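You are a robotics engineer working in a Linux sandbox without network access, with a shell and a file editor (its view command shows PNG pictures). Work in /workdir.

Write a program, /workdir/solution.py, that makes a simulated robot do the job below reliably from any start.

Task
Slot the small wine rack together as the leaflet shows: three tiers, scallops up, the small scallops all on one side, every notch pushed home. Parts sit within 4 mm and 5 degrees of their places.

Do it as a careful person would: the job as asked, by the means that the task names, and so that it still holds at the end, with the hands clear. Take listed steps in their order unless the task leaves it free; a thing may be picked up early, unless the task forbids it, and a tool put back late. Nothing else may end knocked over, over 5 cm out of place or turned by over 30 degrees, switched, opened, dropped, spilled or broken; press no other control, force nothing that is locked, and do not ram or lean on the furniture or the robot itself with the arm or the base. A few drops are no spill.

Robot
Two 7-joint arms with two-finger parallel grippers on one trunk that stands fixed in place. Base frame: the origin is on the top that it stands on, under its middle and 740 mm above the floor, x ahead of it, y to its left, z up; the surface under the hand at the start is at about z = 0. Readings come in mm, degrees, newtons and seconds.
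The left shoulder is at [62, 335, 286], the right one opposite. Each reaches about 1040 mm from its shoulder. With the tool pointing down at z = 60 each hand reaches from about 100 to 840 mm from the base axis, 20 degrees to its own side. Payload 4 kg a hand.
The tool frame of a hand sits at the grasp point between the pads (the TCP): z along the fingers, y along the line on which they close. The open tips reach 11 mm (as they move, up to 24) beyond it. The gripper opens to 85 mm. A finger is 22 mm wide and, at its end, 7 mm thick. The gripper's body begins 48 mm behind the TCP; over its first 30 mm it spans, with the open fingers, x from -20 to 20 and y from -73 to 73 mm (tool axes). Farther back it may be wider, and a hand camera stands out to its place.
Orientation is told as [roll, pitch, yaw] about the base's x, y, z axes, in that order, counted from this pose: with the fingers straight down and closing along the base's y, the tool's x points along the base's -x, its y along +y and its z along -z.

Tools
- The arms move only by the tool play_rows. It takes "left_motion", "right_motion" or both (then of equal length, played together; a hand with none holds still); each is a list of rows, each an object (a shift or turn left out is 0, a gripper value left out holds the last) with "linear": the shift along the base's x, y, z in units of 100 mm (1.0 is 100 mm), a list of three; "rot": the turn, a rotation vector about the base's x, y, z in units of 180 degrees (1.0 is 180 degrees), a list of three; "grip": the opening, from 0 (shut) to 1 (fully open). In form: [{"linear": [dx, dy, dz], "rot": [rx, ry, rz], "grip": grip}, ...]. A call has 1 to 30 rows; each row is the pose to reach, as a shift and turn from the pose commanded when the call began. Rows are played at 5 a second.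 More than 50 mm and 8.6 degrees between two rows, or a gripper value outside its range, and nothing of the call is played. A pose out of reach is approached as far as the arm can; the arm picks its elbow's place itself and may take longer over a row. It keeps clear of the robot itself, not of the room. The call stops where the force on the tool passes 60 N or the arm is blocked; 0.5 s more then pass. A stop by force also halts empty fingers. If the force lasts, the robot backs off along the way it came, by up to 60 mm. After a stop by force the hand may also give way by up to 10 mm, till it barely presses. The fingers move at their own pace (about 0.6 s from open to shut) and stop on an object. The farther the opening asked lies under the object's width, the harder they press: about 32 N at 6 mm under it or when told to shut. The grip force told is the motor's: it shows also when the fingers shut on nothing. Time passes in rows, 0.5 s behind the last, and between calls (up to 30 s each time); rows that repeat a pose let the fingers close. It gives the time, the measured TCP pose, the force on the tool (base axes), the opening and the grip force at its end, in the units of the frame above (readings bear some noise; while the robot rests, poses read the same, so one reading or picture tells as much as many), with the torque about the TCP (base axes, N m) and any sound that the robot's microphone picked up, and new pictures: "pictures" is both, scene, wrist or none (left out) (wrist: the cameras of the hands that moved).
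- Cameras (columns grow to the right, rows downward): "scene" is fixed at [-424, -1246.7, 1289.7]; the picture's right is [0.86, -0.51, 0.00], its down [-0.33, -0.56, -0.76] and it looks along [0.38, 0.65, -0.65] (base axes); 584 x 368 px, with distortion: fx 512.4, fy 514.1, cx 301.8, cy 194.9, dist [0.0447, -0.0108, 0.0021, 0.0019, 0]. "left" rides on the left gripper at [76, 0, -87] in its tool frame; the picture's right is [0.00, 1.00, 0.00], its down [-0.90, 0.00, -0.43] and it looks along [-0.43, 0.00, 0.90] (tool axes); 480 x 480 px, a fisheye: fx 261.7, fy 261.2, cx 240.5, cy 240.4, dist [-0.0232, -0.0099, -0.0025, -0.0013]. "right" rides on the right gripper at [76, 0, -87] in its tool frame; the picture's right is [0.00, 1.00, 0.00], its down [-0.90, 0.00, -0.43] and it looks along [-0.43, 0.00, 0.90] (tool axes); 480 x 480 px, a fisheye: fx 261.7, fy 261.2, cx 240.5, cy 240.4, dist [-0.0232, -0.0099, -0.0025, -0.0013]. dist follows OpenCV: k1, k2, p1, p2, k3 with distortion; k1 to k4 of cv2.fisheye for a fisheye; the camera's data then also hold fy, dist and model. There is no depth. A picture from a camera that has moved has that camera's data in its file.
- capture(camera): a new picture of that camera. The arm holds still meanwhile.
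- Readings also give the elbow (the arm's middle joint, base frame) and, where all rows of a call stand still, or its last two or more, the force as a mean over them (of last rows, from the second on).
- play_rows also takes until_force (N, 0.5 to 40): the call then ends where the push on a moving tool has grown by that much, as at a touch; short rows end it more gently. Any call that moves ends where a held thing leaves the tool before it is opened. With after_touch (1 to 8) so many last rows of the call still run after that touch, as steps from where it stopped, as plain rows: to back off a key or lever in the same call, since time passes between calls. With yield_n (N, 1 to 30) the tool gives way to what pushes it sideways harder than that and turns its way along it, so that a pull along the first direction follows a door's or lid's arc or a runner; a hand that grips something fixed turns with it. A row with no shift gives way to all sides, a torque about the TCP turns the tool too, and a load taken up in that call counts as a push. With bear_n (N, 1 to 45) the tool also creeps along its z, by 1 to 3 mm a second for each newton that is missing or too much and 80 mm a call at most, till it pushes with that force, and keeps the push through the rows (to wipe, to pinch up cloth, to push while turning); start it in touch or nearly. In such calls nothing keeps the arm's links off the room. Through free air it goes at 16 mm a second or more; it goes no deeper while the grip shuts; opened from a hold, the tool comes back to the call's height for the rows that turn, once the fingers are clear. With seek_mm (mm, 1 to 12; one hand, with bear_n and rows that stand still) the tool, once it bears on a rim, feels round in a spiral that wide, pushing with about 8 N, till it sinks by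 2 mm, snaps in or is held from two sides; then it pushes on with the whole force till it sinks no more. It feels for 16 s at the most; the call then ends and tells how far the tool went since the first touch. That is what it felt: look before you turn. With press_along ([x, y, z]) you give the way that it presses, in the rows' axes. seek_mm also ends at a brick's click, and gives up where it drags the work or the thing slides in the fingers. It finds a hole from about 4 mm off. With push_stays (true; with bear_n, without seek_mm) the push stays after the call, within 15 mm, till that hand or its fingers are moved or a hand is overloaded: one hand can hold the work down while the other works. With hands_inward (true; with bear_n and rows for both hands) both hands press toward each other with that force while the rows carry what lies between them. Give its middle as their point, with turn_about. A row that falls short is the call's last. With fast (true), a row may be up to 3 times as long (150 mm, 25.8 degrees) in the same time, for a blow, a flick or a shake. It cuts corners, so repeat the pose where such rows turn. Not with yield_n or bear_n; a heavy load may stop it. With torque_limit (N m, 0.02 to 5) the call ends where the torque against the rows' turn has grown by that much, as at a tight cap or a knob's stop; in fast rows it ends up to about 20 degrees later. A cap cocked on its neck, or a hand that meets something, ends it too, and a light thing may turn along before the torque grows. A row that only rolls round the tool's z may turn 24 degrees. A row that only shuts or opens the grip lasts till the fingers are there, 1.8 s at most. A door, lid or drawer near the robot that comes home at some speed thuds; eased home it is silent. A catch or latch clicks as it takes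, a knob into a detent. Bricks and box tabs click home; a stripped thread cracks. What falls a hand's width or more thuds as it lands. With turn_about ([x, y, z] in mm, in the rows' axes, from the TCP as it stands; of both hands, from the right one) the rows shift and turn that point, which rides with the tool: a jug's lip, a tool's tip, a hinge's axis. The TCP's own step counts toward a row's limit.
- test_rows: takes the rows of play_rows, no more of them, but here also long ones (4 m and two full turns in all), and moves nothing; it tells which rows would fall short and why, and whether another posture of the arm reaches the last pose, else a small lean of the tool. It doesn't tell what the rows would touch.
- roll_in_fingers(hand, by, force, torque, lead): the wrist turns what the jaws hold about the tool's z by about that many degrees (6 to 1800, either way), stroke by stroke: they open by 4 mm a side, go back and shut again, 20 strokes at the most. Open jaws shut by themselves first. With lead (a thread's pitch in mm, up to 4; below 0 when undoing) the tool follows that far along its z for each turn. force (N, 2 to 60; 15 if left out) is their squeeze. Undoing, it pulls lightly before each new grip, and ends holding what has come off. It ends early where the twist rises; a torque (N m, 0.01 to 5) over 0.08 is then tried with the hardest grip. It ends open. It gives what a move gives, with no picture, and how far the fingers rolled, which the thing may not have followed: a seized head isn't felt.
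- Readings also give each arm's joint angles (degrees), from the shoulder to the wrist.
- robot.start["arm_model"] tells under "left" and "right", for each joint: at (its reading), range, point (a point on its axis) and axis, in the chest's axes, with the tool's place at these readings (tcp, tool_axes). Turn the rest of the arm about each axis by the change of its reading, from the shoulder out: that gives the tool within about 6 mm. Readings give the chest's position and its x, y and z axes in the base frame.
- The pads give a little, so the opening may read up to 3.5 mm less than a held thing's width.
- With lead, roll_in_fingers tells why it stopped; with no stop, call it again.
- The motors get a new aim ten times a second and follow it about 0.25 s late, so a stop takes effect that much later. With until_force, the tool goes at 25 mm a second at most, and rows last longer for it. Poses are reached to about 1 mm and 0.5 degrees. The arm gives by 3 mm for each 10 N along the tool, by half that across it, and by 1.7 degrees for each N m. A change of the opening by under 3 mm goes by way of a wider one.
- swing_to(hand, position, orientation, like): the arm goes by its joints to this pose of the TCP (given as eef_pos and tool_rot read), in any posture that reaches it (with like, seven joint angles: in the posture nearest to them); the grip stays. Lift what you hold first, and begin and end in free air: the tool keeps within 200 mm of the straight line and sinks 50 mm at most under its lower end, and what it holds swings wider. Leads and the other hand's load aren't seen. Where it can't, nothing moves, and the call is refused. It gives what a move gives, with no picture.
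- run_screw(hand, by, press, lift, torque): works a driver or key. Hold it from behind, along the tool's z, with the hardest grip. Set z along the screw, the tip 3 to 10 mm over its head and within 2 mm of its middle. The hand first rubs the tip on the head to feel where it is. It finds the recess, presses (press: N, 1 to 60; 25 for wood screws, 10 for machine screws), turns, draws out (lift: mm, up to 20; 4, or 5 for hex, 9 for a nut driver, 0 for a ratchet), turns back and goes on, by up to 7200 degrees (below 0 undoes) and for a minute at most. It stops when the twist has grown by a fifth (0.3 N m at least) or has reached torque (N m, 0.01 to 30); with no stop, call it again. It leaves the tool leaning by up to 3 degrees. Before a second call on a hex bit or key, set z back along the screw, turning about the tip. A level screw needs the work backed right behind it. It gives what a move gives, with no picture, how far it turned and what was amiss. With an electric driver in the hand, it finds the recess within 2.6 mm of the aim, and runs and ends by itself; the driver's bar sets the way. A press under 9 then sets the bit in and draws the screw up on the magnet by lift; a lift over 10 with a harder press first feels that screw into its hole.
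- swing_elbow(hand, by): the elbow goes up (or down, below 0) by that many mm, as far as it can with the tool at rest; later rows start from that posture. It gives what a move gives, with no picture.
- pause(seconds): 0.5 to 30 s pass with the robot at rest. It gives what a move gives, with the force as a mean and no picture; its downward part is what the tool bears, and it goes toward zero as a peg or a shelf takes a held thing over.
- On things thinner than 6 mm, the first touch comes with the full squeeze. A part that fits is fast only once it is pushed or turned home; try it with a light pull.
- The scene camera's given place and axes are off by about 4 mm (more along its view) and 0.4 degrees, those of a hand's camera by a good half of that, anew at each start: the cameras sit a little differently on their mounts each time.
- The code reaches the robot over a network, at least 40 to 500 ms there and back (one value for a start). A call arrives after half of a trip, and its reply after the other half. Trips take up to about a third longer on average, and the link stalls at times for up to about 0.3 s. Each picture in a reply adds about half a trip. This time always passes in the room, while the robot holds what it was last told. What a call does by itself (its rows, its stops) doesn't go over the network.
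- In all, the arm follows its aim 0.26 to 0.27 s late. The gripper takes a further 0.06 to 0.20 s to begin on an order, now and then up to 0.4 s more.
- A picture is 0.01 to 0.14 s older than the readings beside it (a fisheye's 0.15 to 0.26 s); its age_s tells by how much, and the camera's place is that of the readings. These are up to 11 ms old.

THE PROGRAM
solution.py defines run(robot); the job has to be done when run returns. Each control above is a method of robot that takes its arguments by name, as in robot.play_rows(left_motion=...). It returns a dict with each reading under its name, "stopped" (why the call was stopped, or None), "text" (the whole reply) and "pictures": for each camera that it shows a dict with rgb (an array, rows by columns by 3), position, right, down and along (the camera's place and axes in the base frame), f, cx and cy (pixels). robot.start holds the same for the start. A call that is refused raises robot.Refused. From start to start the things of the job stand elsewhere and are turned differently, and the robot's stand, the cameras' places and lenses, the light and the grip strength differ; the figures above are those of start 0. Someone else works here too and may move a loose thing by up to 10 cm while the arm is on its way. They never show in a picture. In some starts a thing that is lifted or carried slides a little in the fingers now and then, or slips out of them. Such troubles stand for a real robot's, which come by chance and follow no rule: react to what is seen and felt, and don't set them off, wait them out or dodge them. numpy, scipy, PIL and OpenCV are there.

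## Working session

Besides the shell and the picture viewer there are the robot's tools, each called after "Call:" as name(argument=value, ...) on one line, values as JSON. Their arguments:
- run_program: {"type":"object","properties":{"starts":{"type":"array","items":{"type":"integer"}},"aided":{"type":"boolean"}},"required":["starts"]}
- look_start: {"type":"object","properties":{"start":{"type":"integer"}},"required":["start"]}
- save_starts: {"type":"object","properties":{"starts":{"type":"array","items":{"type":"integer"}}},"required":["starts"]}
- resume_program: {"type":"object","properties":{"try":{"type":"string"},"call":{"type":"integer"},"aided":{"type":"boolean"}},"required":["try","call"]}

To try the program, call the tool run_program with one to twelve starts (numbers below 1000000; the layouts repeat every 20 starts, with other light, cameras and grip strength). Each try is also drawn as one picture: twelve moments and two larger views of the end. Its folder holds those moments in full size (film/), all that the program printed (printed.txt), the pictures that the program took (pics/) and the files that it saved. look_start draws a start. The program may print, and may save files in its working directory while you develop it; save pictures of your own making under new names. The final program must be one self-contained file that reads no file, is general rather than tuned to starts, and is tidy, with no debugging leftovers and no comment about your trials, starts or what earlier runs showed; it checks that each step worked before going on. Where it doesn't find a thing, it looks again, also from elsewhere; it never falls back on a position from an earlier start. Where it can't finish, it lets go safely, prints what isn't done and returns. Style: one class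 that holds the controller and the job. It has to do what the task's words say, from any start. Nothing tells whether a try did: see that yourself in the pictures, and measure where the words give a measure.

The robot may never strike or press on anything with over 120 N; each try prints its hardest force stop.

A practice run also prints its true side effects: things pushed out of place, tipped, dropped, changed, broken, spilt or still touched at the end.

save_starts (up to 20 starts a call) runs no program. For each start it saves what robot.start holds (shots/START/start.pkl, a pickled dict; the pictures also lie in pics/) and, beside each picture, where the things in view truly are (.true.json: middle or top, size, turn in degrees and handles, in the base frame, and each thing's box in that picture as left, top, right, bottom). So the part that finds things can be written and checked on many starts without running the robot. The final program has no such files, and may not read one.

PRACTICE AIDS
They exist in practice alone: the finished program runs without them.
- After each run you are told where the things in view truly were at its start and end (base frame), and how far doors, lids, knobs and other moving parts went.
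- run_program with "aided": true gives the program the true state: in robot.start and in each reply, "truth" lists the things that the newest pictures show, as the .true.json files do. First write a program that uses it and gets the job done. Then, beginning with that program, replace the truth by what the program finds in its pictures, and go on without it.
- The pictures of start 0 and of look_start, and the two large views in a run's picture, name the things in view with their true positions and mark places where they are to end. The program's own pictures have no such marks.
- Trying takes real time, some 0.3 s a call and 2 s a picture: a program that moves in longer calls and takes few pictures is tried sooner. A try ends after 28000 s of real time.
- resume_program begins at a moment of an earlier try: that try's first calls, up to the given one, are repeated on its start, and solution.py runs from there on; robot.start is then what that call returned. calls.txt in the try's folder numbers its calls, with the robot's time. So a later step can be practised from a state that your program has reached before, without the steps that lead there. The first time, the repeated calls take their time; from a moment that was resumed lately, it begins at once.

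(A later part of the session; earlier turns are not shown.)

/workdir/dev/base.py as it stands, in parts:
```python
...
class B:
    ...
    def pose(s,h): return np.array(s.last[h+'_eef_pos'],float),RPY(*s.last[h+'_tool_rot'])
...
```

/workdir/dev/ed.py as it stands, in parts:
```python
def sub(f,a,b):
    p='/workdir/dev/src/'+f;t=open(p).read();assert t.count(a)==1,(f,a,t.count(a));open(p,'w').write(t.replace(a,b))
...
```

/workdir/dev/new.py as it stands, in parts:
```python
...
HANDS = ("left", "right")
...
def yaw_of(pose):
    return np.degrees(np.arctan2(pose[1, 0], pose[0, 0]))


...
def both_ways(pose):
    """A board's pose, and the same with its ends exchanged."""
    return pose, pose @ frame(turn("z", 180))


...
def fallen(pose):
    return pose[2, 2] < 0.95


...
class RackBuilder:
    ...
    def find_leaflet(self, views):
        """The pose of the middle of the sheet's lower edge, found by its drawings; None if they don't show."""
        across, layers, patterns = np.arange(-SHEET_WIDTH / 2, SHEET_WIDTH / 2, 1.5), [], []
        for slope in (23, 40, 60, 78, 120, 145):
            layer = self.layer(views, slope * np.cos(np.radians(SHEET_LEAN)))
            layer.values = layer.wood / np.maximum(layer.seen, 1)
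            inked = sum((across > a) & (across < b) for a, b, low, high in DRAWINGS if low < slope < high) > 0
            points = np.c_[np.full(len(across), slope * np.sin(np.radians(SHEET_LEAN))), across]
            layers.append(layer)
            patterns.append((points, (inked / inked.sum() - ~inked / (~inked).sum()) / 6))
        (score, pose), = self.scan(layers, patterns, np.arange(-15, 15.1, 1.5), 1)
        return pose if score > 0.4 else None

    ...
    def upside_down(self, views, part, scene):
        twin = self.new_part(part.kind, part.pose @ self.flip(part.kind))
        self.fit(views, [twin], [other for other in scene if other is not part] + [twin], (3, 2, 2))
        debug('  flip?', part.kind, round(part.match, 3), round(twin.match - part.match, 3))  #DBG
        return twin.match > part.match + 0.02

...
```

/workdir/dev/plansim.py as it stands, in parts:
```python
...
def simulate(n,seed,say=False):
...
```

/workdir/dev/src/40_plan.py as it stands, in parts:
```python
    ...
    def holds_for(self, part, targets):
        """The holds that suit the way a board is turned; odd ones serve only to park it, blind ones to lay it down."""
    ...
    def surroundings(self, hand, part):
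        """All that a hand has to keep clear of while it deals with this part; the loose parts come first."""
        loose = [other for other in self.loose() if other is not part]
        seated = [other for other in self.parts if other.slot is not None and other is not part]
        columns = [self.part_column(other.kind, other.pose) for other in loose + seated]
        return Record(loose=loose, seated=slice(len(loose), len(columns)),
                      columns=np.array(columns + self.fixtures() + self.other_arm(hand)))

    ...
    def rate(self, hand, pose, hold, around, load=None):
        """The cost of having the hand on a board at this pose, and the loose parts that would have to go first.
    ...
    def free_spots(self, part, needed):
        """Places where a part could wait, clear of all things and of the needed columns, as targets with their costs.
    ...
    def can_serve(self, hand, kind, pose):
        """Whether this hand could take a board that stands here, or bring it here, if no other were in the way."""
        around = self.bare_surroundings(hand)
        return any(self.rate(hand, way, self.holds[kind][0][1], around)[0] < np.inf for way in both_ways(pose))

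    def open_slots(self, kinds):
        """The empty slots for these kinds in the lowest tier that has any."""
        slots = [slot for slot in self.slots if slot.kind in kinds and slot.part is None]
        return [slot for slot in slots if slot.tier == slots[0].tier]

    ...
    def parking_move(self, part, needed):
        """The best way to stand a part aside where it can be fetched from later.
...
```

```bash
cd /workdir/dev; cat src/40_plan.py
```

```text
    # ------------------------------------------------------------------ planning

    @staticmethod
    def make_slots():
        """The twelve places in the rack, in the leaflet's order, in a frame with x along the rails."""
        slots = []
        for tier, (kinds, level) in enumerate(zip(TIERS, LEVELS)):
            for kind, side in zip(kinds, (1, -1)):
                out = side * (BOARDS["side" if tier % 2 else "neck"][0] / 2 - NOTCH_INSET)
                pose = upright(0, out, 0, level) if tier % 2 else upright(out, 0, 90, level)
                slots.append(Record(kind=kind, tier=tier, local=pose, part=None))
        return slots

    def loose(self):
        return [part for part in self.parts if not part.held and part.slot is None]

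    def make_holds(self, kind):
        """Ways to grip a standing board from above, best first: (cost, the tool's pose in the board's frame)."""
        shape, holds = self.shapes[kind], []
        for offset in (0, 22, -22, 44, -44):
            top = np.flatnonzero(shape.raster[:, int((shape.length / 2 + offset) * 4)]).max() / 4
            for z in {max(top + rise, 29.0) for rise in (-10, 0, 6)}:
                for tilt in (0, 15, -15, 25, -30):
                    cost = (tilt / 15) ** 2 + (offset / 22) ** 2 + (z - top + 10) / 10
                    holds.append((cost, tool_pose(offset, 0, z + abs(tilt) / 15, -180, tilt)))
        return sorted(holds, key=lambda hold: hold[0])

    def make_ear_holds(self, kind):
        """Ways to grip a board by an ear, with one finger in the notch and one on the end: for want of better.

        The tool leans outward from the board's face, so that it needn't lie level once the board is turned upright.
        A side swings far in such a grip: unless the camera looks at its face, the hold is a blind one."""
        length, height, notched_below, _ = BOARDS[kind]
        holds = []
        for end, edge, lean in corners((-1, 1), (1, -1) if notched_below else (1,), (10, 20, 30, 40, 60, 85)):
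            cos, sin = np.cos(np.radians(lean)), np.sin(np.radians(lean))
            back = np.array([0, cos, edge * sin])
            tip = np.array([end * (length - EAR) / 2, min(2 - THICK / 2 + FINGER_WIDTH / 2 * sin, THICK * cos),
                            height / 2 + edge * (height / 2 - NOTCH_DEPTH + 0.5 + FINGER_WIDTH / 2 * cos)])
            for closing in np.array([(1.0, 0, 0), (-1.0, 0, 0)]):
                axes = np.c_[np.cross(back, closing), closing, -back]
                cost = BLIND_COST if kind == "side" and axes[2, 0] * edge > 0 else 12
                holds.append((cost + min(abs(lean - 30) / 15, 1.5), frame(axes, tip + self.finger_tip(EAR) * back)))
        return holds

    def holds_for(self, part, targets):
        """The holds that suit the way a board is turned; odd ones serve only to park it, blind ones to lay it down."""
        holds = [] if fallen(part.pose) else list(self.holds[part.kind])
        if all(slot is None for *_, slot in targets):
            laying = all(fallen(pose) for _, pose, _ in targets)
            holds += [(cost, hold) for cost, hold in self.ear_holds[part.kind] if laying or cost < BLIND_COST]
            if part.pose[2, 2] < -0.95:
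                flip = self.flip(part.kind)
                holds += [(14 + cost, flip @ hold) for cost, hold in self.holds[part.kind] if lean_of(hold) < 1]
        return sorted(holds, key=lambda hold: hold[0])

    def burden(self, part):
        """The boards that seem to rest on this one."""
        column, hull = self.part_column(part.kind, part.pose), apply(part.pose, self.shapes[part.kind].hull)
        others = [(other, apply(other.pose, self.shapes[other.kind].hull)) for other in self.loose()]
        return [other for other, points in others if not standing(other.pose)
                and points[:, 2].mean() > hull[:, 2].mean() and self.gaps(points, column)[0].min() < 0]

    def surroundings(self, hand, part):
        """All that a hand has to keep clear of while it deals with this part; the loose parts come first."""
        loose = [other for other in self.loose() if other is not part]
        seated = [other for other in self.parts if other.slot is not None and other is not part]
        columns = [self.part_column(other.kind, other.pose) for other in loose + seated]
        return Record(loose=loose, seated=slice(len(loose), len(columns)),
                      columns=np.array(columns + self.fixtures() + self.other_arm(hand)))

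    def bare_surroundings(self, hand):
        """The same with no boards about."""
        return Record(loose=[], seated=slice(0), columns=np.array(self.fixtures() + self.other_arm(hand)))

    def rate(self, hand, pose, hold, around, load=None):
        """The cost of having the hand on a board at this pose, and the loose parts that would have to go first.

        With a load, that kind of board is brought there, and needs room too."""
        tool = pose @ hold
        cost, slanted = max(self.strain(hand, tool), self.strain(hand, raised(tool, 75))), lean_of(tool) > SLANT
        if slanted and cost < np.inf:
            cost += self.strain(hand, levelled(tool, 75))
        if cost == np.inf:
            return cost, []
        ways = [tool, levelled(tool)] if slanted and load else [tool]
        if not plain(hold):
            ways.append(tool @ frame(origin=(0, 0, -APPROACH)))
        points = np.vstack([apply(way, self.hand_points) for way in ways])
        if points[:, 2].min() < 1:
            return np.inf, []
        room = self.clearance(points, around.columns) - 8 * slanted
        if load:
            room_for_board = self.clearance(apply(pose, self.shapes[load].hull), around.columns) - 6
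            if not fallen(pose):
                room_for_board[around.seated] = TALL
            room = np.minimum(room - 2, room_for_board)
        if room[len(around.loose):].min() < 2.5:
            return np.inf, []
        blockers = [part for part, gap in zip(around.loose, room) if gap < 2.5]
        return cost + 20 * len(blockers) + 0.35 * max(10 - room[room >= 2.5].min(), 0), blockers

    def best_move(self, part, targets, limit=np.inf):
        """The cheapest way to bring a part to one of these targets (cost, pose, slot), if any is under the limit."""
        best, burden, holds = None, self.burden(part), self.holds_for(part, targets)
        for hand in HANDS:
            around = self.surroundings(hand, part)
            for hold_cost, hold in holds:
                if hold_cost >= limit:
                    break
                for source in both_ways(part.pose):
                    pick_cost, in_the_way = self.rate(hand, source, hold, around)
                    pick_cost += 20 * len(burden)
                    pick_cost += 3 * sum(used == hand and np.abs(untwist(inverse(grip) @ source @ hold)).max() < 4
                                         for used, grip in self.failed_grips) ** 2
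                    for target_cost, pose, slot in targets:
                        if hold_cost + pick_cost + target_cost >= limit:
                            continue
                        for target in both_ways(pose):
                            winding = self.winding(hand, source @ hold), self.winding(hand, target @ hold)
                            turning = abs(np.subtract(*winding[0]) - np.subtract(*winding[1]))
                            cost = hold_cost + pick_cost + target_cost + turning / 150
                            if cost < limit:
                                place_cost, blockers = self.rate(hand, target, hold, around, part.kind)
                                if cost + place_cost < limit:
                                    limit = cost + place_cost
                                    best = Record(cost=limit, hand=hand, part=part, hold=hold, source=source,
                                                  target=target, slot=slot, blockers=burden + in_the_way + blockers)
        return best

    def slot_targets(self, part, slots):
        """The slots that suit a part: near parts are taken first, and go to the far side first."""
        near = np.linalg.norm((part.pose - self.site)[:2, 3]) / 60
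        return [(near - np.linalg.norm((part.pose - self.site @ slot.local)[:2, 3]) / 300, self.site @ slot.local, slot)
                for slot in slots if slot.kind == part.kind]

    def site_column(self):
        half = np.array([BOARDS["neck"][0], BOARDS["side"][0], 0]) / 2
        return self.column(self.site, -half, half)

    @staticmethod
    def spread_over(places, points):
        """Level points, once for each place (x, y, yaw)."""
        turned = (points[:, 0] + 1j * points[:, 1]) * np.exp(1j * np.radians(places[:, 2:]))
        xs, ys = turned.real + places[:, :1], turned.imag + places[:, 1:2]
        return np.stack(np.broadcast_arrays(xs, ys, points[:, 2]), axis=-1)

    def choose_site(self):
        """Where to build: within reach of the hands that fetch the parts, with the fewest parts in the way."""
        places = corners(np.arange(240, 400, 10), np.arange(-240, 280, 10), np.arange(-75, 91, 15))
        costs = np.abs(places[:, 1] - np.clip(self.table_left - TABLE_WIDTH / 2, -60, 60)) / 150
        costs += np.abs(places[:, 0] - 310) / 80 + np.abs(np.sin(np.radians(2 * places[:, 2]))) / 2
        half = np.array([BOARDS["neck"][0], BOARDS["side"][0]]) / 2
        turns = np.radians(places[:, 2])
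        columns = np.c_[places[:, :2], np.cos(turns), np.sin(turns), np.tile([*half, 0, 0], (len(places), 1))]
        grips = np.array([slot.local[:3, 3] + (0, 0, self.shapes[slot.kind].height) for slot in self.slots])
        wrists = self.spread_over(places, grips) + (0, 0, WRIST_TO_TCP)
        serves = {hand: (np.linalg.norm(wrists - at, axis=2) > 265)
                  & (np.linalg.norm(wrists + (0, 0, 75) - at, axis=2) < 700) for hand, at in SHOULDERS.items()}
        costs[~(serves["left"] | serves["right"]).all(axis=1)] = np.inf
        for part in self.loose():
            suited = [slot.kind == part.kind for slot in self.slots]
            direct = sum(serves[hand][:, suited].mean(axis=1) for hand, at in SHOULDERS.items()
                         if 120 < np.linalg.norm(part.pose[:2, 3] - at[:2]) < 680)
            costs += 10 * (1 - np.minimum(direct, 1))
            if part.kind != "foot":
                gap = self.gaps(apply(part.pose, self.shapes[part.kind].hull[::4]), columns)[0]
                spare = gap.min(axis=1) - (35 if part.kind == "side" else 12)
                costs += np.where(spare < 0, 10, np.maximum(35 - spare, 0) / 12)
        best, around = (np.inf, None), {hand: self.bare_surroundings(hand) for hand in HANDS}
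        for index in np.argsort(costs):
            if costs[index] >= best[0]:
                break
            site, cost = upright(*places[index]), costs[index]
            for slot in self.slots:
                if cost < best[0]:
                    cost += min(self.rate(hand, pose, self.holds[slot.kind][0][1], around[hand], slot.kind)[0]
                                for hand in HANDS for pose in both_ways(site @ slot.local)) / 2
            if cost < best[0]:
                best = cost, site
        if best[1] is None:
            raise RuntimeError("there is no place for the rack")
        self.site = best[1]
        self.site_cost = best[0]  #DBG

    def free_spots(self, part, needed):
        """Places where a part could wait, clear of all things and of the needed columns, as targets with their costs.

        A standing part has to leave its place.  A fallen one may be put on the rack's site for want of room,
        and had better not be carried across the rack, since it can only be held by an ear."""
        places = corners(np.arange(160, self.table_front(), 20), self.table_left - np.arange(40, TABLE_WIDTH - 30, 20),
                         (0, 45, 90, 135))
        points = self.spread_over(places, corners(np.linspace(-0.5, 0.5, 13) * BOARDS[part.kind][0], (0,), (0,)))

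        def room(column):
            return self.gaps(points.reshape(-1, 3), column)[0].reshape(len(places), -1).min(axis=1)

        beyond_table = self.column(np.eye(4), (-900, -2000, 0), (1900, self.table_left - TABLE_WIDTH, 0))
        spares = [room(column) - 60 for column in self.fixtures() + [beyond_table]]
        spares += [room(column) - 30 for column in needed]
        for other in self.parts:
            if other is not part and not other.held:
                wanted = 80 if (other.kind == "side") != (part.kind == "side") else 50
                spares.append(room(self.part_column(other.kind, other.pose)) - wanted)
        spares.append(np.maximum(room(self.site_column()) - 100, -100 if standing(part.pose) else -17))
        spare, distance = np.min(spares, axis=0), np.linalg.norm(places[:, :2] - part.pose[:2, 3], axis=1)
        costs = distance / 200 + np.maximum(-spare, 0) / 5
        if fallen(part.pose) and any(slot.part for slot in self.slots):
            span = self.site[1, 3] - 100, self.site[1, 3] + 100
            costs += np.abs(np.clip(places[:, 1], *span) - np.clip(part.pose[1, 3], *span)) / 20
        usable = (spare > -18) & (distance >= 60 * standing(part.pose))
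        return [(costs[index], upright(*places[index]), None) for index in np.argsort(costs) if usable[index]]

    def can_serve(self, hand, kind, pose):
        """Whether this hand could take a board that stands here, or bring it here, if no other were in the way."""
        around = self.bare_surroundings(hand)
        return any(self.rate(hand, way, self.holds[kind][0][1], around)[0] < np.inf for way in both_ways(pose))

    def open_slots(self, kinds):
        """The empty slots for these kinds in the lowest tier that has any."""
        slots = [slot for slot in self.slots if slot.kind in kinds and slot.part is None]
        return [slot for slot in slots if slot.tier == slots[0].tier]

    def beds(self, part, spots):
        """Places to lay a fallen board flat, as targets; best are those from which it could be stood on a spot.

        One that stands upside down can also be tipped so far that it falls flat."""
        holds = [hold for cost, hold in self.ear_holds[part.kind] if cost < BLIND_COST and hold[1, 2] < -0.7]
        ways, grips, beds = [way for _, pose, _ in spots for way in both_ways(pose)], [], []
        for hand in HANDS:
            around = self.surroundings(hand, part)
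            grips += [(hand, hold, around) for hold in holds
                      if any(self.rate(hand, way, hold, around, part.kind)[0] < 10 for way in ways)]
        flat = apply(part.pose, self.shapes[part.kind].hull)[:, 2].max() < THICK + 1
        for cost, pose, _ in spots:
            for bed in (self.laid(part.kind, way) for way in both_ways(pose)):
                if any(self.rate(hand, bed, hold, around)[0] < 2 for hand, hold, around in grips):
                    beds.append((cost + 5, bed, None))
                elif not flat:
                    beds.append((cost + 12, bed, None))
        if part.pose[2, 2] < -0.95:
            tipped = frame(turn("x", 50), (0, 0, 18)) @ self.flip(part.kind)
            beds += [(cost + 16, way @ tipped, None) for cost, pose, _ in spots for way in both_ways(pose)]
        return sorted(beds, key=lambda bed: bed[0])

    def parking_move(self, part, needed):
        """The best way to stand a part aside where it can be fetched from later.

        A fallen board that can't be stood up from where it is gets laid where it can."""
        spots, down = [], fallen(part.pose)
        homes = [self.site @ slot.local for slot in self.open_slots([part.kind])]
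        hands = [hand for hand in HANDS if any(self.can_serve(hand, part.kind, home) for home in homes)]
        for cost, pose, _ in self.free_spots(part, needed):
            distinct = all(np.linalg.norm((pose - other)[:2, 3]) > (55 if down else 90)
                           or (down and pose[:2, 0] @ other[:2, 0] < 0.9) for _, other, _ in spots)
            if distinct and any(self.can_serve(hand, part.kind, pose) for hand in hands):
                spots.append((cost, pose, None))
                if len(spots) == 12 and not down:
                    break
        best = self.best_move(part, spots)
        if down and (best is None or best.blockers):
            best = self.best_move(part, self.beds(part, spots), best.cost if best else np.inf) or best
        return best

    def room_for(self, move):
        """The columns that the hand and its board fill at both ends of a move."""
        low, high = (-58, -69, -200), (100, 69, 24)
        return [self.part_column(move.part.kind, move.target)] + [
            self.column(pose @ move.hold, low, high) for pose in (move.source, move.target)]

    def clearing_move(self, parts, needed=()):
        """A move that takes aside the first of these parts that can go, or else one that is in their way."""
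        queue = [(part, list(needed)) for part in parts]
        for part, needed in queue:
            aside = self.parking_move(part, needed)
            if aside and not aside.blockers:
                return aside
            queue += [(other, needed + self.room_for(aside)) for other in (aside.blockers if aside else [])
                      if all(other is not queued for queued, _ in queue)]
        return None

    def walled_in(self, move):
        """A loose part that the hands could no longer take once this move is done."""
        column = self.part_column(move.part.kind, move.target)
        for part in self.loose():
            if part is not move.part and standing(part.pose) and self.gaps(part.pose[None, :3, 3], column)[0] < 150:
                costs = []
                for hand in HANDS:
                    around = self.surroundings(hand, part)
                    around.columns = np.vstack([around.columns, column])
                    costs += [self.rate(hand, way, hold, around)[0]
                              for _, hold in self.holds[part.kind][:9] for way in both_ways(part.pose)]
                if min(costs) == np.inf:
                    return part
        return None

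    def next_move(self):
        """A fallen board onto its edge, the next one of the leaflet's order into its slot, or one out of the way."""
        move = self.clearing_move(part for part in self.loose() if not standing(part.pose))
        if move:
            return move
        slots = self.open_slots(BOARDS)
        parts = [part for part in self.loose() if self.slot_targets(part, slots)]
        if not parts:
            raise RuntimeError(f"a {slots[0].kind} board can't be found")
        for part in sorted(parts, key=lambda part: np.linalg.norm((part.pose - self.site)[:2, 3])):
            move = self.best_move(part, self.slot_targets(part, slots), move.cost if move else np.inf) or move
        if move:
            waiting = move.blockers or [part for part in [self.walled_in(move)] if part]
            if not waiting:
                return move
        move = self.clearing_move(waiting + [move.part], self.room_for(move)) if move else self.clearing_move(parts)
        if move is None:
            raise RuntimeError("a board is out of reach or hemmed in")
        return move
```

```bash
cd /workdir/dev; cat src/50_job.py; cat build.py
```

```text
    # ------------------------------------------------------------------ the job

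    def survey(self, views=()):
        """Look the table over and find every part anew; what isn't found is looked for from elsewhere."""
        first, views = self.leaflet is None, list(views)
        floor = max([0 if first else 300] + [self.part_column(part.kind, part.pose)[-1] + 80 for part in self.parts])
        for stations in SWEEPS:
            views += self.sweep([(x, step, max(z, floor), yaw) for x, step, z, yaw in stations])
            leaflet = self.find_leaflet(views)
            self.leaflet = self.leaflet if leaflet is None else leaflet
            self.dump('find', [v.key for v in views])  #DBG
            self.parts = self.find_parts(views, calibrate=first)
            debug('survey', self.state['time'], len(self.parts), [(p.kind[0], *np.round(p.pose[:2, 3]).astype(int).tolist()) for p in self.loose()], round(min([9] + [p.match for p in self.loose()]), 2))  #DBG
            if self.leaflet is not None and len(self.parts) == len(STOCK):
                break
        if self.leaflet is None:
            raise RuntimeError("the leaflet can't be found, so the hands can't keep clear of it")
        self.in_doubt, self.just_surveyed = False, True

    def holding(self, hand):
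        return EAR - 4 < self.opening(hand) < THICK + 3.5

    def approach(self, part, hold):
        """Where the tool starts its last stretch to this hold."""
        if not plain(hold):
            return part.pose @ hold @ frame(origin=(0, 0, -APPROACH))
        return part.pose @ raised(hold, max(self.shapes[part.kind].height, 44) + 32 - hold[2, 3])

    def pick(self, move):
        """Look at the part from above, take it, and tell whether it is in the hand."""
        hand, part, width = move.hand, move.part, EAR if by_ear(move.hold) else THICK
        part.pose, self.in_doubt = move.source, True
        self.bed_down(part)
        near = self.approach(part, move.hold)
        over = raised(near, max(TRAVEL_HEIGHT - near[2, 3], 28))
        if not self.travel({hand: over}, floor=TRAVEL_HEIGHT, opening=width + 9, pictures=True):
            return False
        view = self.look(hand)
        self.fit([view], [part], self.parts, (5, 3, 2))
        debug('  pick', self.state['time'], untwist(inverse(move.source) @ part.pose), round(part.match, 2), 'surprise', self.surprise(view))  #DBG
        if part.match < 0.45 or (self.surprise(view) > 400 and not self.just_surveyed):
            return False
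        grip, near = part.pose @ move.hold, self.approach(part, move.hold)
        cramped = self.clearance(apply(grip, self.hand_points), self.surroundings(hand, part).columns).min() < 1
        if cramped or (part.kind == "side" and fallen(part.pose) and self.mend_top(view, part)):
            self.in_doubt = False
            return False
        if self.move(hand, near):
            return False
        if self.move(hand, grip, 10.0, until_force=TOUCH) and np.linalg.norm((self.tool(hand) - grip)[:3, 3]) > 3.5:
            debug('  touched', untwist(inverse(grip) @ self.tool(hand)), self.state[hand + '_ft_force'])  #DBG
            self.move(hand, near)
            self.move(hand, over)
            return False
        self.set_fingers(hand, 0, pictures=True)
        if not self.holding(hand):
            debug('  width', self.opening(hand))  #DBG
            self.let_go(hand)
            return False
        self.in_doubt = False
        part.held, part.hold, part.pose = hand, move.hold, inverse(self.tool(hand)) @ part.pose
        if plain(move.hold):
            self.centre_in_fingers(part)
            if standing(move.source):
                self.calibrate_on(self.look(hand), part)
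        return True

    def mend_top(self, view, part):
        """Only its cut corners tell a side's top: turn its pose round if they show below, and tell whether they do."""
        shape = self.shapes[part.kind]
        below, above = (self.support([view], part, corners((shape.low[0] + 1, shape.high[0] - 1), (-8, 0, 8), (z,)))
                        for z in (1, shape.height - 1))
        debug('  corners', below, above)  #DBG
        if above > below + 0.4:
            part.pose = part.pose @ self.flip(part.kind)
        return above > below + 0.4

    def calibrate_on(self, view, part):
        """A board that is gripped but still stands on the table has a known pose: true up the camera on it."""
        before = dict(self.mount), dict(self.fringe), self.mount_trust
        p0 = part.pose  #DBG
        part.give = FIRM_GIVE
        self.fit([view], [part], self.parts, (4, 3, 2), calibrate=True)
        debug('  calib', untwist(inverse(p0) @ part.pose)[0].round(1), round(part.match, 2), untwist(inverse(before[0][view.hand]) @ self.mount[view.hand]), round(self.fringe[view.hand], 2))  #DBG
        if part.match < 0.55:
            self.mount, self.fringe, self.mount_trust = before
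        self.centre_in_fingers(part)

    @staticmethod
    def centre_in_fingers(part):
        """Between the pads a board can only shift and turn in its own plane."""
        part.pose = inverse(part.hold) @ twist(untwist(part.hold @ part.pose) * (1, 0, 1, 0, 1, 0))

    def follow_slide(self, view, part):
        """Measure how the part lies in the fingers now; tell whether it is still there and that is clear."""
        if not self.holding(part.held):
            return False
        before, part.give = part.pose, HELD_GIVE
        self.fit([view], [part], self.parts, (6, 4, 3, 2))
        if part.match < 0.55 or np.abs(untwist(inverse(before) @ part.pose)).max() > 6:
            debug('  first try', untwist(inverse(before) @ part.pose), round(part.match, 2))  #DBG
            part.pose = before
            self.search([view], part, self.parts, np.arange(-28, 9, 4), np.arange(-16, 17, 4))
        slide = untwist(inverse(before) @ part.pose)
        debug('  held', slide, round(part.match, 2), part.expected, 'w', self.opening(part.held))  #DBG
        if np.abs(slide).max() < 0.7 or part.match < 0.4:
            part.pose = before
        self.centre_in_fingers(part)
        return part.match >= 0.4

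    def let_go(self, hand):
        self.set_fingers(hand, (self.opening(hand) if self.holding(hand) else THICK) + 9)
        self.move(hand, raised(self.aim[hand], 55), 18.0)

    def supports(self, slot):
        return [other.part for other in self.slots if slot is not None and other.tier == slot.tier - 1]

    def seat(self, slot, target, views):
        """Where a board belongs, going by the notches of the two that carry it; None if they aren't there."""
        supports = self.supports(slot)
        olds = [p.pose for p in supports]  #DBG
        for part in supports:
            part.pose, part.give = upright(*part.pose[:2, 3], yaw_of(part.pose), LEVELS[slot.tier - 1]), RACK_GIVE
        self.fit(views, supports, self.parts, (4, 3, 2))
        notches = []
        for part in supports:
            shape = self.shapes[part.kind]
            reach = shape.length / 2 - NOTCH_INSET
            ends = apply(part.pose, corners((-reach, reach), (0,), (shape.height - NOTCH_DEPTH,)))
            notches.append(ends[np.linalg.norm(ends - target[:3, 3], axis=1).argmin(), :2])
        line = (notches[0] - notches[1]) * np.sign((notches[0] - notches[1]) @ target[:2, 0])
        debug('  seat', [(untwist(inverse(o) @ p.pose)[[0, 1, 3, 5]], round(p.match, 2), p.expected) for o, p in zip(olds, supports)], 'span', round(np.linalg.norm(line), 2))  #DBG
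        if sum(part.hits for part in supports) < 0.4 * sum(part.expected for part in supports):
            return None
        return upright(*np.mean(notches, axis=0), np.degrees(np.arctan2(line[1], line[0])), LEVELS[slot.tier])

    def misfit(self, kind, pose, target):
        """How far a board's notches are from their places, whichever way round: along, across and in height."""
        reach = self.shapes[kind].length / 2 - NOTCH_INSET
        ends = corners((-reach, reach), (0,), (0,))
        errors = [np.abs(apply(inverse(way) @ pose, ends) - ends).max(axis=0) for way in both_ways(target)]
        return np.min(errors, axis=0)

    def lower(self, hand, part, target, overlap):
        """Go down till the part touches, and push it into its notches if it has any to enter."""
        goal = target @ inverse(part.pose)
        free = self.settle(hand, raised(goal, overlap / 2 + 3))
        t0, e0 = self.state['time'], untwist(inverse(target) @ self.tool(hand) @ part.pose)  #DBG
        if free:
            self.move(hand, raised(goal, -5), 6.0, until_force=TOUCH)
        debug('  down', t0, e0[[0, 1, 5]], untwist(inverse(target) @ self.tool(hand) @ part.pose), self.state[hand + '_ft_force'])  #DBG
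        if overlap and self.holding(hand):
            self.play({hand: [self.aim[hand]]}, rest=4, bear_n=PUSH, press_along=[0, 0, -1])
            debug('  bear', untwist(inverse(target) @ self.tool(hand) @ part.pose), self.state[hand + '_ft_force'], self.state[hand + '_moment'])  #DBG
        self.move(hand, raised(self.aim[hand], (self.tool(hand) - self.aim[hand])[2, 3]), pictures=True)

    def place(self, hand, part, target, slot):
        """Carry the held part to its target and set it down or slot it in; tell whether it is there."""
        overlap = OVERLAP if self.supports(slot) else 0.0
        if not self.travel({hand: raised(target @ inverse(part.pose), overlap + 50)}, pictures=True):
            return False
        views = [self.look(hand)]
        if not self.follow_slide(views[0], part):
            return False
        for attempt, (along, across, yaw) in enumerate(NUDGES):
            if overlap:
                self.move(hand, raised(target @ inverse(part.pose), overlap + 12), 20.0, rest=1, pictures=True)
                views[1:] = [self.look(hand)]
                if not self.follow_slide(views[1], part):
                    return False
                target = self.seat(slot, target, views)
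                if target is None:
                    return False
            self.lower(hand, part, target @ upright(along, across, yaw) if overlap else target, overlap)
            if not self.follow_slide(self.look(hand), part):
                return False
            misfit = self.misfit(part.kind, self.tool(hand) @ part.pose, target)
            debug('  misfit', self.state['time'], misfit)  #DBG
            exact = slot is not None and slot.tier == 0 and len(self.open_slots(["foot"])) == 1
            height = (self.tool(hand) @ part.pose - target)[2, 3]
            if abs(height) < 2.8 and misfit[2] < 5.0 and misfit[1] < (1.0 + 0.2 * attempt if exact else 5.0):
                self.release(hand, part, slot, target[2, 3])
                return True
            self.move(hand, raised(self.aim[hand], 8 + overlap / 2), 8.0)
        return False

    def release(self, hand, part, slot, level):
        pose = self.tool(hand) @ part.pose
        part.held, part.slot, part.pose = None, slot, upright(*pose[:2, 3], yaw_of(pose), level)
        self.let_go(hand)
        if slot is not None:
            slot.part = part
            self.follow_site()

    def follow_site(self):
        """The rack stands where its first foot came to stand, and then where its topmost whole tier is."""
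        filled = [slot for slot in self.slots if slot.part]
        pair = filled[:len(filled) // 2 * 2][-2:] or filled
        yaw = yaw_of(self.site)
        yaw += np.mean([wrap(yaw_of(slot.part.pose) - yaw_of(slot.local) - yaw, 180) for slot in pair])
        middle = np.mean([slot.part.pose[:3, 3] - turn("z", yaw) @ slot.local[:3, 3] for slot in pair], axis=0)
        self.site = upright(*middle[:2], yaw)

    def follow_swing(self, view, part):
        """A board held by its ear swings between the pads: measure how it hangs."""
        pivot, before, part.give, fits = frame(origin=(0, 0, 18)), part.pose, PERCHED_GIVE, [(0.45, part.pose)]
        for angle in np.arange(-63, 64, 7):
            part.pose = pivot @ frame(turn("y", angle)) @ inverse(pivot) @ before
            self.fit([view], [part], self.parts, (8, 6, 4, 3, 2))
            fits.append((part.hits / (part.expected + 20), part.pose))
        part.match, part.pose = max(fits, key=lambda fit: fit[0])
        debug('  RIGHT', self.state['time'], untwist(inverse(before) @ part.pose), round(max(f[0] for f in fits[1:]), 2), 'w', self.opening(part.held), self.joints(part.held))  #DBG

    def turn_over(self, move):
        """Carry a board in an odd hold to its target and set it down at a slant; tell whether it got there."""
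        hand, part, goal = move.hand, move.part, move.target @ move.hold
        height = self.shapes[part.kind].height
        self.move(hand, raised(self.aim[hand], height - 30), 15.0, rest=1, pictures=True)
        if by_ear(move.hold):
            self.follow_swing(self.look(hand), part)
        over = (levelled if lean_of(goal) > SLANT else raised)(goal, max(75, height + 30 - goal[2, 3]))
        if not (self.holding(hand) and self.travel({hand: over}, pictures=True)):
            return False
        if standing(move.target):
            for lift in (30, 15):
                self.follow_swing(self.look(hand), part)
                goal = move.target @ inverse(part.pose)
                if not self.holding(hand) or self.move(hand, raised(goal, lift), rest=1, pictures=True):
                    return False
        else:
            self.move(hand, raised(goal, (over - goal)[2, 3]))
        self.move(hand, raised(goal, -10), 6.0, until_force=TOUCH / 2)
        debug('  SET', untwist(inverse(move.target) @ self.tool(hand) @ part.pose), self.state[hand + '_ft_force'], self.state['stopped'])  #DBG
        part.held, part.pose, self.in_doubt = None, move.target, True
        self.set_fingers(hand, self.opening(hand) + 9)
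        self.move(hand, self.aim[hand] @ frame(origin=(0, 0, -APPROACH)), 12.0)
        self.move(hand, raised(self.aim[hand], 30))
        self.move(hand, levelled(self.aim[hand], 20))
        return True

    def carry_out(self, move):
        hand, part = move.hand, move.part
        debug('MOVE', self.state['time'], part.kind, hand, part.pose[:2, 3], '->', move.target[:3, 3], round(yaw_of(move.target)), 'slot' if move.slot else 'PARK', 'hold', move.hold[:3, 3], round(lean_of(move.source @ move.hold)), round(lean_of(move.target @ move.hold)), round(move.cost, 1))  #DBG
        source, target = move.source @ move.hold, move.target @ move.hold
        stops = [(levelled if lean_of(target) > SLANT else raised)(target, 75), target]
        self.retire(HANDS[hand == "left"])
        self.ready_arm(hand, [raised(source, 75), source] + stops + stops[:1])
        if self.pick(move):
            self.move(hand, raised(self.aim[hand], 30), 15.0)
            if self.place(hand, part, move.target, move.slot) if plain(move.hold) else self.turn_over(move):
                self.just_surveyed = False
                return
            self.in_doubt = True
            debug('  PUTBACK', self.state['time'], self.holding(hand), self.tool(hand)[:3, 3])  #DBG
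            if self.holding(hand):
                self.travel({hand: raised(move.source @ inverse(part.pose), 45)})
            self.put_down(part)
        self.failed_grips.append((hand, source))

    def put_down(self, part):
        """Stand a held part on what is under it, and let go; if it has left the fingers, its place isn't known."""
        hand = part.held
        if self.holding(hand):
            height = apply(self.tool(hand) @ part.pose, self.shapes[part.kind].hull)[:, 2].min()
            self.move(hand, raised(self.aim[hand], -height - 15), 6.0, until_force=TOUCH)
        if self.holding(hand):
            part.held, part.pose = None, self.tool(hand) @ part.pose
        else:
            self.parts = [other for other in self.parts if other is not part]
        self.let_go(hand)

    def build(self):
        """Move by move; the table is surveyed again after any mishap, and once more to check the finished rack."""
        self.survey(self.find_wall())
        for _ in range(MOST_MOVES):
            if self.just_surveyed and not any(slot.part for slot in self.slots):
                self.choose_site()
            self.dump('plan')  #DBG
            self.carry_out(self.next_move())
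            if self.in_doubt or not self.open_slots(BOARDS):
                self.survey()
                if not self.open_slots(BOARDS):
                    return
        raise RuntimeError("too many moves went wrong")

    def dump(self, name, extra=None):  #DBG
        import pickle  #DBG
        pickle.dump((name, self.state['time'], extra, {k: v for k, v in vars(self).items() if k not in ('robot', 'shapes', 'holds', 'ear_holds', 'hand_points', 'surprise_mask', 'state')}, dict(self.state, pictures={})), open('states.pkl', 'ab'))  #DBG
    def work(self):
        """Build the rack; whatever happens, let go, take the hands away and tell what is left undone."""
        np.set_printoptions(precision=1, suppress=True, linewidth=200, legacy='1.25')  #DBG
        try:
            self.build()
        except (RuntimeError, ValueError, self.robot.Refused) as problem:
            debug('Not finished', problem, __import__('traceback').format_exc())  #DBG
            print("Stopped:", problem)
        with suppress(self.robot.Refused):
            for part in [part for part in self.parts if part.held]:
                self.put_down(part)
            for hand in HANDS:
                self.retire(hand)
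        missing = [f"{slot.kind} board of layer {slot.tier + 1}" for slot in self.slots if not slot.part]
        print("Not in place: " + ", ".join(missing) if missing else "The rack is complete.")
        debug('done', self.state['time'], len(missing))  #DBG
import glob,sys,re
S=sorted(glob.glob('/workdir/dev/src/*.py'))
t=open(S[0]).read()+'class RackBuilder:\n'+''.join(open(f).read() for f in S[1:])+'\n\ndef run(robot):\n    RackBuilder(robot).work()\n'
if 'final' in sys.argv: t=''.join(l for l in t.splitlines(True) if '#DBG' not in l); t=re.sub(r'\n{4,}','\n\n\n',t)
else: t+=open('/workdir/dev/rec.py').read()
compile(t,'s','exec');open('/workdir/solution.py','w').write(t);print(len(t.splitlines()),'lines')
```

```bash
cd /workdir/dev; cat ed.py; python - <<'E'
from ed import sub
sub('src/35_find.py','return pose if score > 0.4 else None','return pose if score > 0.33 else None')
sub('src/35_find.py','return twin.match > part.match + 0.02','return twin.match > part.match + 0.025')
E
python build.py; cp ../solution.py new.py; cat both.sh; (SEEDS='range(8)' bash both.sh plansim.py > /tmp/plansim.out 2>&1; cat /tmp/a.txt /tmp/b.txt | awk '{print $3}' | sort | uniq -c)
```

```text
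def sub(f,a,b):
    p='/workdir/dev/src/'+f;t=open(p).read();assert t.count(a)==1,(f,a,t.count(a));open(p,'w').write(t.replace(a,b))
def between(f,a,z,b):
    """replace from the start of a up to (not including) z"""
    p='/workdir/dev/src/'+f;t=open(p).read();assert t.count(a)==1,(f,a,t.count(a));i=t.index(a);j=t.index(z,i+1) if z else len(t);open(p,'w').write(t[:i]+b+t[j:])
1800 lines
export OMP_NUM_THREADS=1 OPENBLAS_NUM_THREADS=1; (python $1 0 1 2 3 4 5 6 7 8 9 > /tmp/a.txt 2>&1 & python $1 10 11 12 13 14 15 16 17 18 19 > /tmp/b.txt 2>&1; wait); cat /tmp/a.txt /tmp/b.txt
      1 LOOP
    159 okTraceback (most recent call last):
  File "<stdin>", line 2, in <module>
  File "/workdir/dev/ed.py", line 2, in sub
    p='/workdir/dev/src/'+f;t=open(p).read();assert t.count(a)==1,(f,a,t.count(a));open(p,'w').write(t.replace(a,b))
                              ~~~~^^^
FileNotFoundError: [Errno 2] No such file or directory: '/workdir/dev/src/src/35_find.py'
```

```bash
cd /workdir/dev; python - <<'E'
from ed import sub
sub('35_find.py','return pose if score > 0.4 else None','return pose if score > 0.33 else None')
sub('35_find.py','return twin.match > part.match + 0.02','return twin.match > part.match + 0.025')
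E
python build.py; cp ../solution.py new.py; grep LOOP /tmp/a.txt /tmp/b.txt | cut -c1-1500; cat plansim.py
```

```text
1800 lines
/tmp/a.txt:7 2 LOOP .Dpppppppppppppppppppppppppppppppppppppp 1 neck [293. -35.   9.] 37 [0. 1. 0.] 70s
"""Planner only: at a random move the carried board lands flat somewhere along its way; does the plan get to the end?"""
from off import *
import off,sys,time,pickle,copy
off.debug=lambda *a:None
from kin import Fake
np.set_printoptions(precision=0,suppress=True,linewidth=200,legacy='1.25')
def setup(n):
    J=Job(Fake(n));J.table_left=float(open(rundir(n)+'/printed.txt').read().split()[0])
    J.parts=[J.new_part(p.kind,p.pose) for p in true_parts(n)]
    t=[t for t in cam.truth(n) if t['name']=='leaflet'][0];J.leaflet=upright(*t['centre'][:2],t['yaw']+90)@frame(origin=(-96.5,0,0))
    return J
def do(J,m):
    m.part.pose=m.target;m.part.slot=m.slot
    if m.slot: m.slot.part=m.part
    elif fallen(m.target) and abs(m.target[2,2])>.1: m.part.pose=J.laid(m.part.kind,upright(*m.target[:2,3],yaw_of(m.target)))
def drop(J,m,rng):
    for k in range(200):
        f=rng.random()**2;pose=upright(*((1-f)*m.source[:2,3]+f*m.target[:2,3]+rng.normal(size=2)*(20+k/2)),yaw_of(m.source)+f*wrap(yaw_of(m.target)-yaw_of(m.source),180)+rng.normal()*15+180*rng.integers(2))
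        pose=J.laid(m.part.kind,pose) if rng.random()<.85 else pose@J.flip(m.part.kind)
        cols=[J.part_column(p.kind,p.pose) for p in J.parts if p is not m.part]+J.fixtures()
        pts=apply(pose,J.shapes[m.part.kind].hull)
        if J.gaps(pts,np.array(cols))[0].min()>1 and pts[:,0].min()>0 and pts[:,1].min()>J.table_left-1200: m.part.pose=pose;return
def simulate(n,seed,say=False):
    rng=np.random.default_rng(seed*100+n);J=setup(n);J.choose_site();when=rng.integers(12);log=[];t0=time.time();what=''
    try:
        for k in range(MOST_MOVES):
            if not J.open_slots(BOARDS): break
            m=J.next_move()
            if say: print(k,m.part.kind,m.hand,m.source[:3,3],'->',m.target[:3,3],round(yaw_of(m.target)),m.target[2,:3],'slot' if m.slot else 'PARK',round(m.cost,1))
            if k==when:
                drop(J,m,rng);what=f'{k} {m.part.kind} {m.part.pose[:3,3]} {yaw_of(m.part.pose):.0f} {m.part.pose[2,:3]}';log.append('D')
                if say: print('DROP',what)
                if not any(s.part for s in J.slots): J.choose_site()
                continue
            log.append('.' if m.slot else 'p' if standing(m.source) else 'R' if standing(m.target) else 'b');do(J,m)
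        res='ok' if not J.open_slots(BOARDS) else 'LOOP'
    except RuntimeError as e: res='FAIL '+str(e)
    print(n,seed,res,''.join(log),what,'%.0fs'%(time.time()-t0),flush=True)
    return J
if __name__=='__main__':
    import os
    for n in sys.argv[1:]:
        if ':' in n: simulate(*map(int,n.split(':')),say=True)
        else:
            for seed in eval(os.environ.get('SEEDS','range(3)')): simulate(int(n),seed)
```

```bash
cd /workdir/dev; python plansim.py 7:2 2>&1 | head -24
```

```text
0 foot right [279.   3.   0.] -> [ 422. -110.    0.] 90 [0. 0. 1.] slot 3.0
1 neck left [ 246. -129.    0.] -> [480. 251.   0.] 90 [0. 0. 1.] PARK 2.6
DROP 1 neck [293. -35.   9.] 37 [0. 1. 0.]
2 foot right [ 322. -252.    0.] -> [ 480. -529.    0.] 45 [0. 0. 1.] PARK 5.0
3 foot right [ 480. -529.    0.] -> [ 480. -649.    0.] 0 [0. 0. 1.] PARK 1.5
4 foot right [ 480. -649.    0.] -> [ 540. -549.    0.] 0 [0. 0. 1.] PARK 2.5
5 foot right [ 540. -549.    0.] -> [ 520. -649.    0.] 0 [0. 0. 1.] PARK 1.1
6 foot right [ 520. -649.    0.] -> [ 540. -549.    0.] 0 [0. 0. 1.] PARK 2.5
7 foot right [ 540. -549.    0.] -> [ 520. -649.    0.] 0 [0. 0. 1.] PARK 1.1
8 foot right [ 520. -649.    0.] -> [ 540. -549.    0.] 0 [0. 0. 1.] PARK 2.5
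9 foot right [ 540. -549.    0.] -> [ 520. -649.    0.] 0 [0. 0. 1.] PARK 1.1
10 foot right [ 520. -649.    0.] -> [ 540. -549.    0.] 0 [0. 0. 1.] PARK 2.5
11 foot right [ 540. -549.    0.] -> [ 520. -649.    0.] 0 [0. 0. 1.] PARK 1.1
12 foot right [ 520. -649.    0.] -> [ 540. -549.    0.] 0 [0. 0. 1.] PARK 2.5
13 foot right [ 540. -549.    0.] -> [ 520. -649.    0.] 0 [0. 0. 1.] PARK 1.1
14 foot right [ 520. -649.    0.] -> [ 540. -549.    0.] 0 [0. 0. 1.] PARK 2.5
15 foot right [ 540. -549.    0.] -> [ 520. -649.    0.] 0 [0. 0. 1.] PARK 1.1
16 foot right [ 520. -649.    0.] -> [ 540. -549.    0.] 0 [0. 0. 1.] PARK 2.5
17 foot right [ 540. -549.    0.] -> [ 520. -649.    0.] 0 [0. 0. 1.] PARK 1.1
18 foot right [ 520. -649.    0.] -> [ 540. -549.    0.] 0 [0. 0. 1.] PARK 2.5
19 foot right [ 540. -549.    0.] -> [ 520. -649.    0.] 0 [0. 0. 1.] PARK 1.1
20 foot right [ 520. -649.    0.] -> [ 540. -549.    0.] 0 [0. 0. 1.] PARK 2.5
21 foot right [ 540. -549.    0.] -> [ 520. -649.    0.] 0 [0. 0. 1.] PARK 1.1
22 foot right [ 520. -649.    0.] -> [ 540. -549.    0.] 0 [0. 0. 1.] PARK 2.5
```

```bash
cd /workdir/dev; cat > t45.py <<'E'
from plansim import *
import plansim
plansim.MOST_MOVES=3
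J=simulate(7,2,True)
print('site',J.site[:2,3],yaw_of(J.site),'left',J.table_left,'leaflet',J.leaflet[:2,3],yaw_of(J.leaflet))
for p in J.parts: print(p.kind,p.pose[:3,3],round(yaw_of(p.pose)),p.slot is not None)
neck=[p for p in J.parts if fallen(p.pose)][0]
m=J.parking_move(neck,[])
print(m and (m.hand,m.target[:3,3],yaw_of(m.target),m.target[2,:3],m.cost,[(b.kind,b.pose[:2,3]) for b in m.blockers]))
for hand in HANDS:
    around=J.surroundings(hand,neck)
    for c,h in J.holds_for(neck,[(0,neck.pose,None)]):
        for src in both_ways(neck.pose):
            r=J.rate(hand,src,h,around)
            if r[0]<np.inf: print(hand,round(c,1),h[:3,3],round(r[0],1),[(b.kind,b.pose[:2,3]) for b in r[1]])
spots=J.free_spots(neck,[]);print(len(spots))
homes=[J.site@s.local for s in J.open_slots([neck.kind])]
print([(hand,[J.can_serve(hand,neck.kind,h) for h in homes]) for hand in HANDS])
E
python t45.py 2>&1 | tail -60
```

```text
0 foot right [279.   3.   0.] -> [ 422. -110.    0.] 90 [0. 0. 1.] slot 3.0
1 neck left [ 246. -129.    0.] -> [480. 251.   0.] 90 [0. 0. 1.] PARK 2.6
DROP 1 neck [293. -35.   9.] 37 [0. 1. 0.]
2 foot right [ 322. -252.    0.] -> [ 480. -529.    0.] 45 [0. 0. 1.] PARK 5.0
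7 2 LOOP .Dp 1 neck [293. -35.   9.] 37 [0. 1. 0.] 3s
site [ 310. -110.] 0.0 left 490.6 leaflet [ 483. -176.] -2.0
foot [ 422. -110.    0.] 90 True
foot [ 480. -529.    0.] 45 False
neck [293. -35.   9.] 37 False
bottle [250. 140.   0.] 2 False
side [ 257. -328.    0.] -3 False
side [ 301. -375.    0.] 2 False
neck [262. 201.   0.] -5 False
bottle [300.  57.   0.] -177 False
side [ 314. -455.    0.] 2 False
side [ 272. -568.    0.] 31 False
neck [314. 410.   0.] 12 False
bottle [270. 295.   0.] -2 False
None
left 12.0 [-129.   19.   55.] 0.0 []
left 12.7 [-129.   19.   52.] 0.0 []
left 13.3 [-129.   19.   48.] 0.0 []
left 13.3 [-129.   19.   -5.] 0.0 []
left 13.3 [129.  19.  -5.] 20.0 [('bottle', array([300.,  57.]))]
right 12.0 [-129.   19.   55.] 0.7 []
right 12.0 [129.  19. -11.] 40.0 [('bottle', array([250., 140.])), ('bottle', array([300.,  57.]))]
right 12.0 [129.  19. -11.] 20.8 [('bottle', array([300.,  57.]))]
right 12.7 [-129.   19.   57.] 1.8 []
right 12.7 [129.  19.  -8.] 20.0 [('bottle', array([300.,  57.]))]
right 12.7 [129.  19.  -8.] 20.3 [('bottle', array([300.,  57.]))]
right 12.7 [129.  19. -13.] 42.0 [('bottle', array([250., 140.])), ('bottle', array([300.,  57.]))]
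right 12.7 [129.  19. -13.] 43.1 [('bottle', array([250., 140.])), ('bottle', array([300.,  57.]))]
right 13.3 [-129.   19.   -5.] 0.0 []
right 13.3 [129.  19.  -5.] 20.0 [('bottle', array([300.,  57.]))]
right 13.3 [129.  19.  -5.] 20.0 [('bottle', array([300.,  57.]))]
197
[('left', [True]), ('right', [True])]
```

```bash
cd /workdir/dev; cat >> t45.py <<'E'
print('-----')
part=neck;down=True;spots=[]
hands=HANDS
for cost, pose, _ in J.free_spots(part, []):
    distinct = all(np.linalg.norm((pose - other)[:2, 3]) > (55 if down else 90) or (down and pose[:2, 0] @ other[:2, 0] < 0.9) for _, other, _ in spots)
    if distinct and any(J.can_serve(hand, part.kind, pose) for hand in hands): spots.append((cost,pose,None))
print(len(spots),[(round(c,1),*p[:2,3].round(),round(yaw_of(p))) for c,p,_ in spots])
beds=J.beds(part,spots);print(len(beds))
ways=[way for _, pose, _ in spots for way in both_ways(pose)]
for hand in HANDS:
    around=J.surroundings(hand,part)
    for c,h in J.ear_holds['neck']:
        r=[(J.rate(hand,w,h,around,'neck')[0]) for w in ways]
        if min(r)<np.inf: print(hand,round(c,1),h[:3,3],h[:3,2].round(2),round(min(r),1),np.isfinite(r).sum())
E
python t45.py 2>&1 | sed -n '/-----/,$p'
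```

```text
-----
32 [(3.0, 480.0, 251.0, 90), (3.2, 540.0, 251.0, 90), (3.2, 520.0, 271.0, 135), (3.2, 540.0, 231.0, 45), (3.3, 500.0, 311.0, 90), (3.4, 600.0, 251.0, 90), (3.4, 560.0, 311.0, 90), (3.5, 500.0, 351.0, 0), (3.6, 540.0, 331.0, 45), (3.6, 620.0, 311.0, 90), (3.9, 440.0, 351.0, 0), (5.3, 540.0, 191.0, 135), (5.4, 240.0, -69.0, 0), (5.5, 220.0, -69.0, 135), (6.3, 380.0, 351.0, 0), (6.4, 280.0, -89.0, 45), (6.4, 280.0, -89.0, 135), (6.6, 220.0, -89.0, 45), (6.7, 180.0, -89.0, 0), (6.8, 160.0, -89.0, 45), (8.6, 240.0, -129.0, 0), (8.6, 240.0, -129.0, 135), (8.9, 380.0, -129.0, 90), (9.7, 300.0, -149.0, 135), (9.7, 280.0, -149.0, 45), (9.8, 220.0, -149.0, 45), (9.9, 180.0, -149.0, 0), (11.9, 240.0, -189.0, 0), (12.4, 540.0, -549.0, 45), (13.2, 280.0, -249.0, 0), (13.6, 440.0, -649.0, 0), (13.7, 500.0, -649.0, 0)]
3
left 12.0 [-129.   19.   55.] [-0. -1. -0.] 20.0 3
left 12.7 [-129.   19.   57.] [-0. -1. -1.] 20.0 3
left 13.5 [-129.   15.   60.] [-0. -0. -1.] 0.0 13
left 13.5 [-129.   15.   60.] [-0. -0. -1.] 0.0 4
left 13.5 [-129.    4.   58.] [-0. -0. -1.] 0.0 34
left 13.5 [-129.    4.   58.] [-0. -0. -1.] 0.0 27
left 12.0 [129.  19.  55.] [-0. -1. -0.] 60.0 2
left 12.7 [129.  19.  57.] [-0. -1. -1.] 40.0 2
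left 13.5 [129.  15.  60.] [-0. -0. -1.] 0.0 9
left 13.5 [129.  15.  60.] [-0. -0. -1.] 0.0 6
left 13.5 [129.   4.  58.] [-0. -0. -1.] 0.0 28
left 13.5 [129.   4.  58.] [-0. -0. -1.] 0.0 30
right 12.0 [-129.   19.   55.] [-0. -1. -0.] 40.2 2
right 12.7 [-129.   19.   57.] [-0. -1. -1.] 0.0 6
right 13.5 [-129.   15.   60.] [-0. -0. -1.] 0.0 15
right 13.5 [-129.   15.   60.] [-0. -0. -1.] 0.0 7
right 13.5 [-129.    4.   58.] [-0. -0. -1.] 0.0 23
right 13.5 [-129.    4.   58.] [-0. -0. -1.] 0.0 23
right 12.0 [129.  19.  55.] [-0. -1. -0.] 20.0 3
right 12.7 [129.  19.  57.] [-0. -1. -1.] 0.0 8
right 13.5 [129.  15.  60.] [-0. -0. -1.] 0.0 20
right 13.5 [129.  15.  60.] [-0. -0. -1.] 0.0 5
right 13.5 [129.   4.  58.] [-0. -0. -1.] 0.0 22
right 13.5 [129.   4.  58.] [-0. -0. -1.] 0.0 17
```

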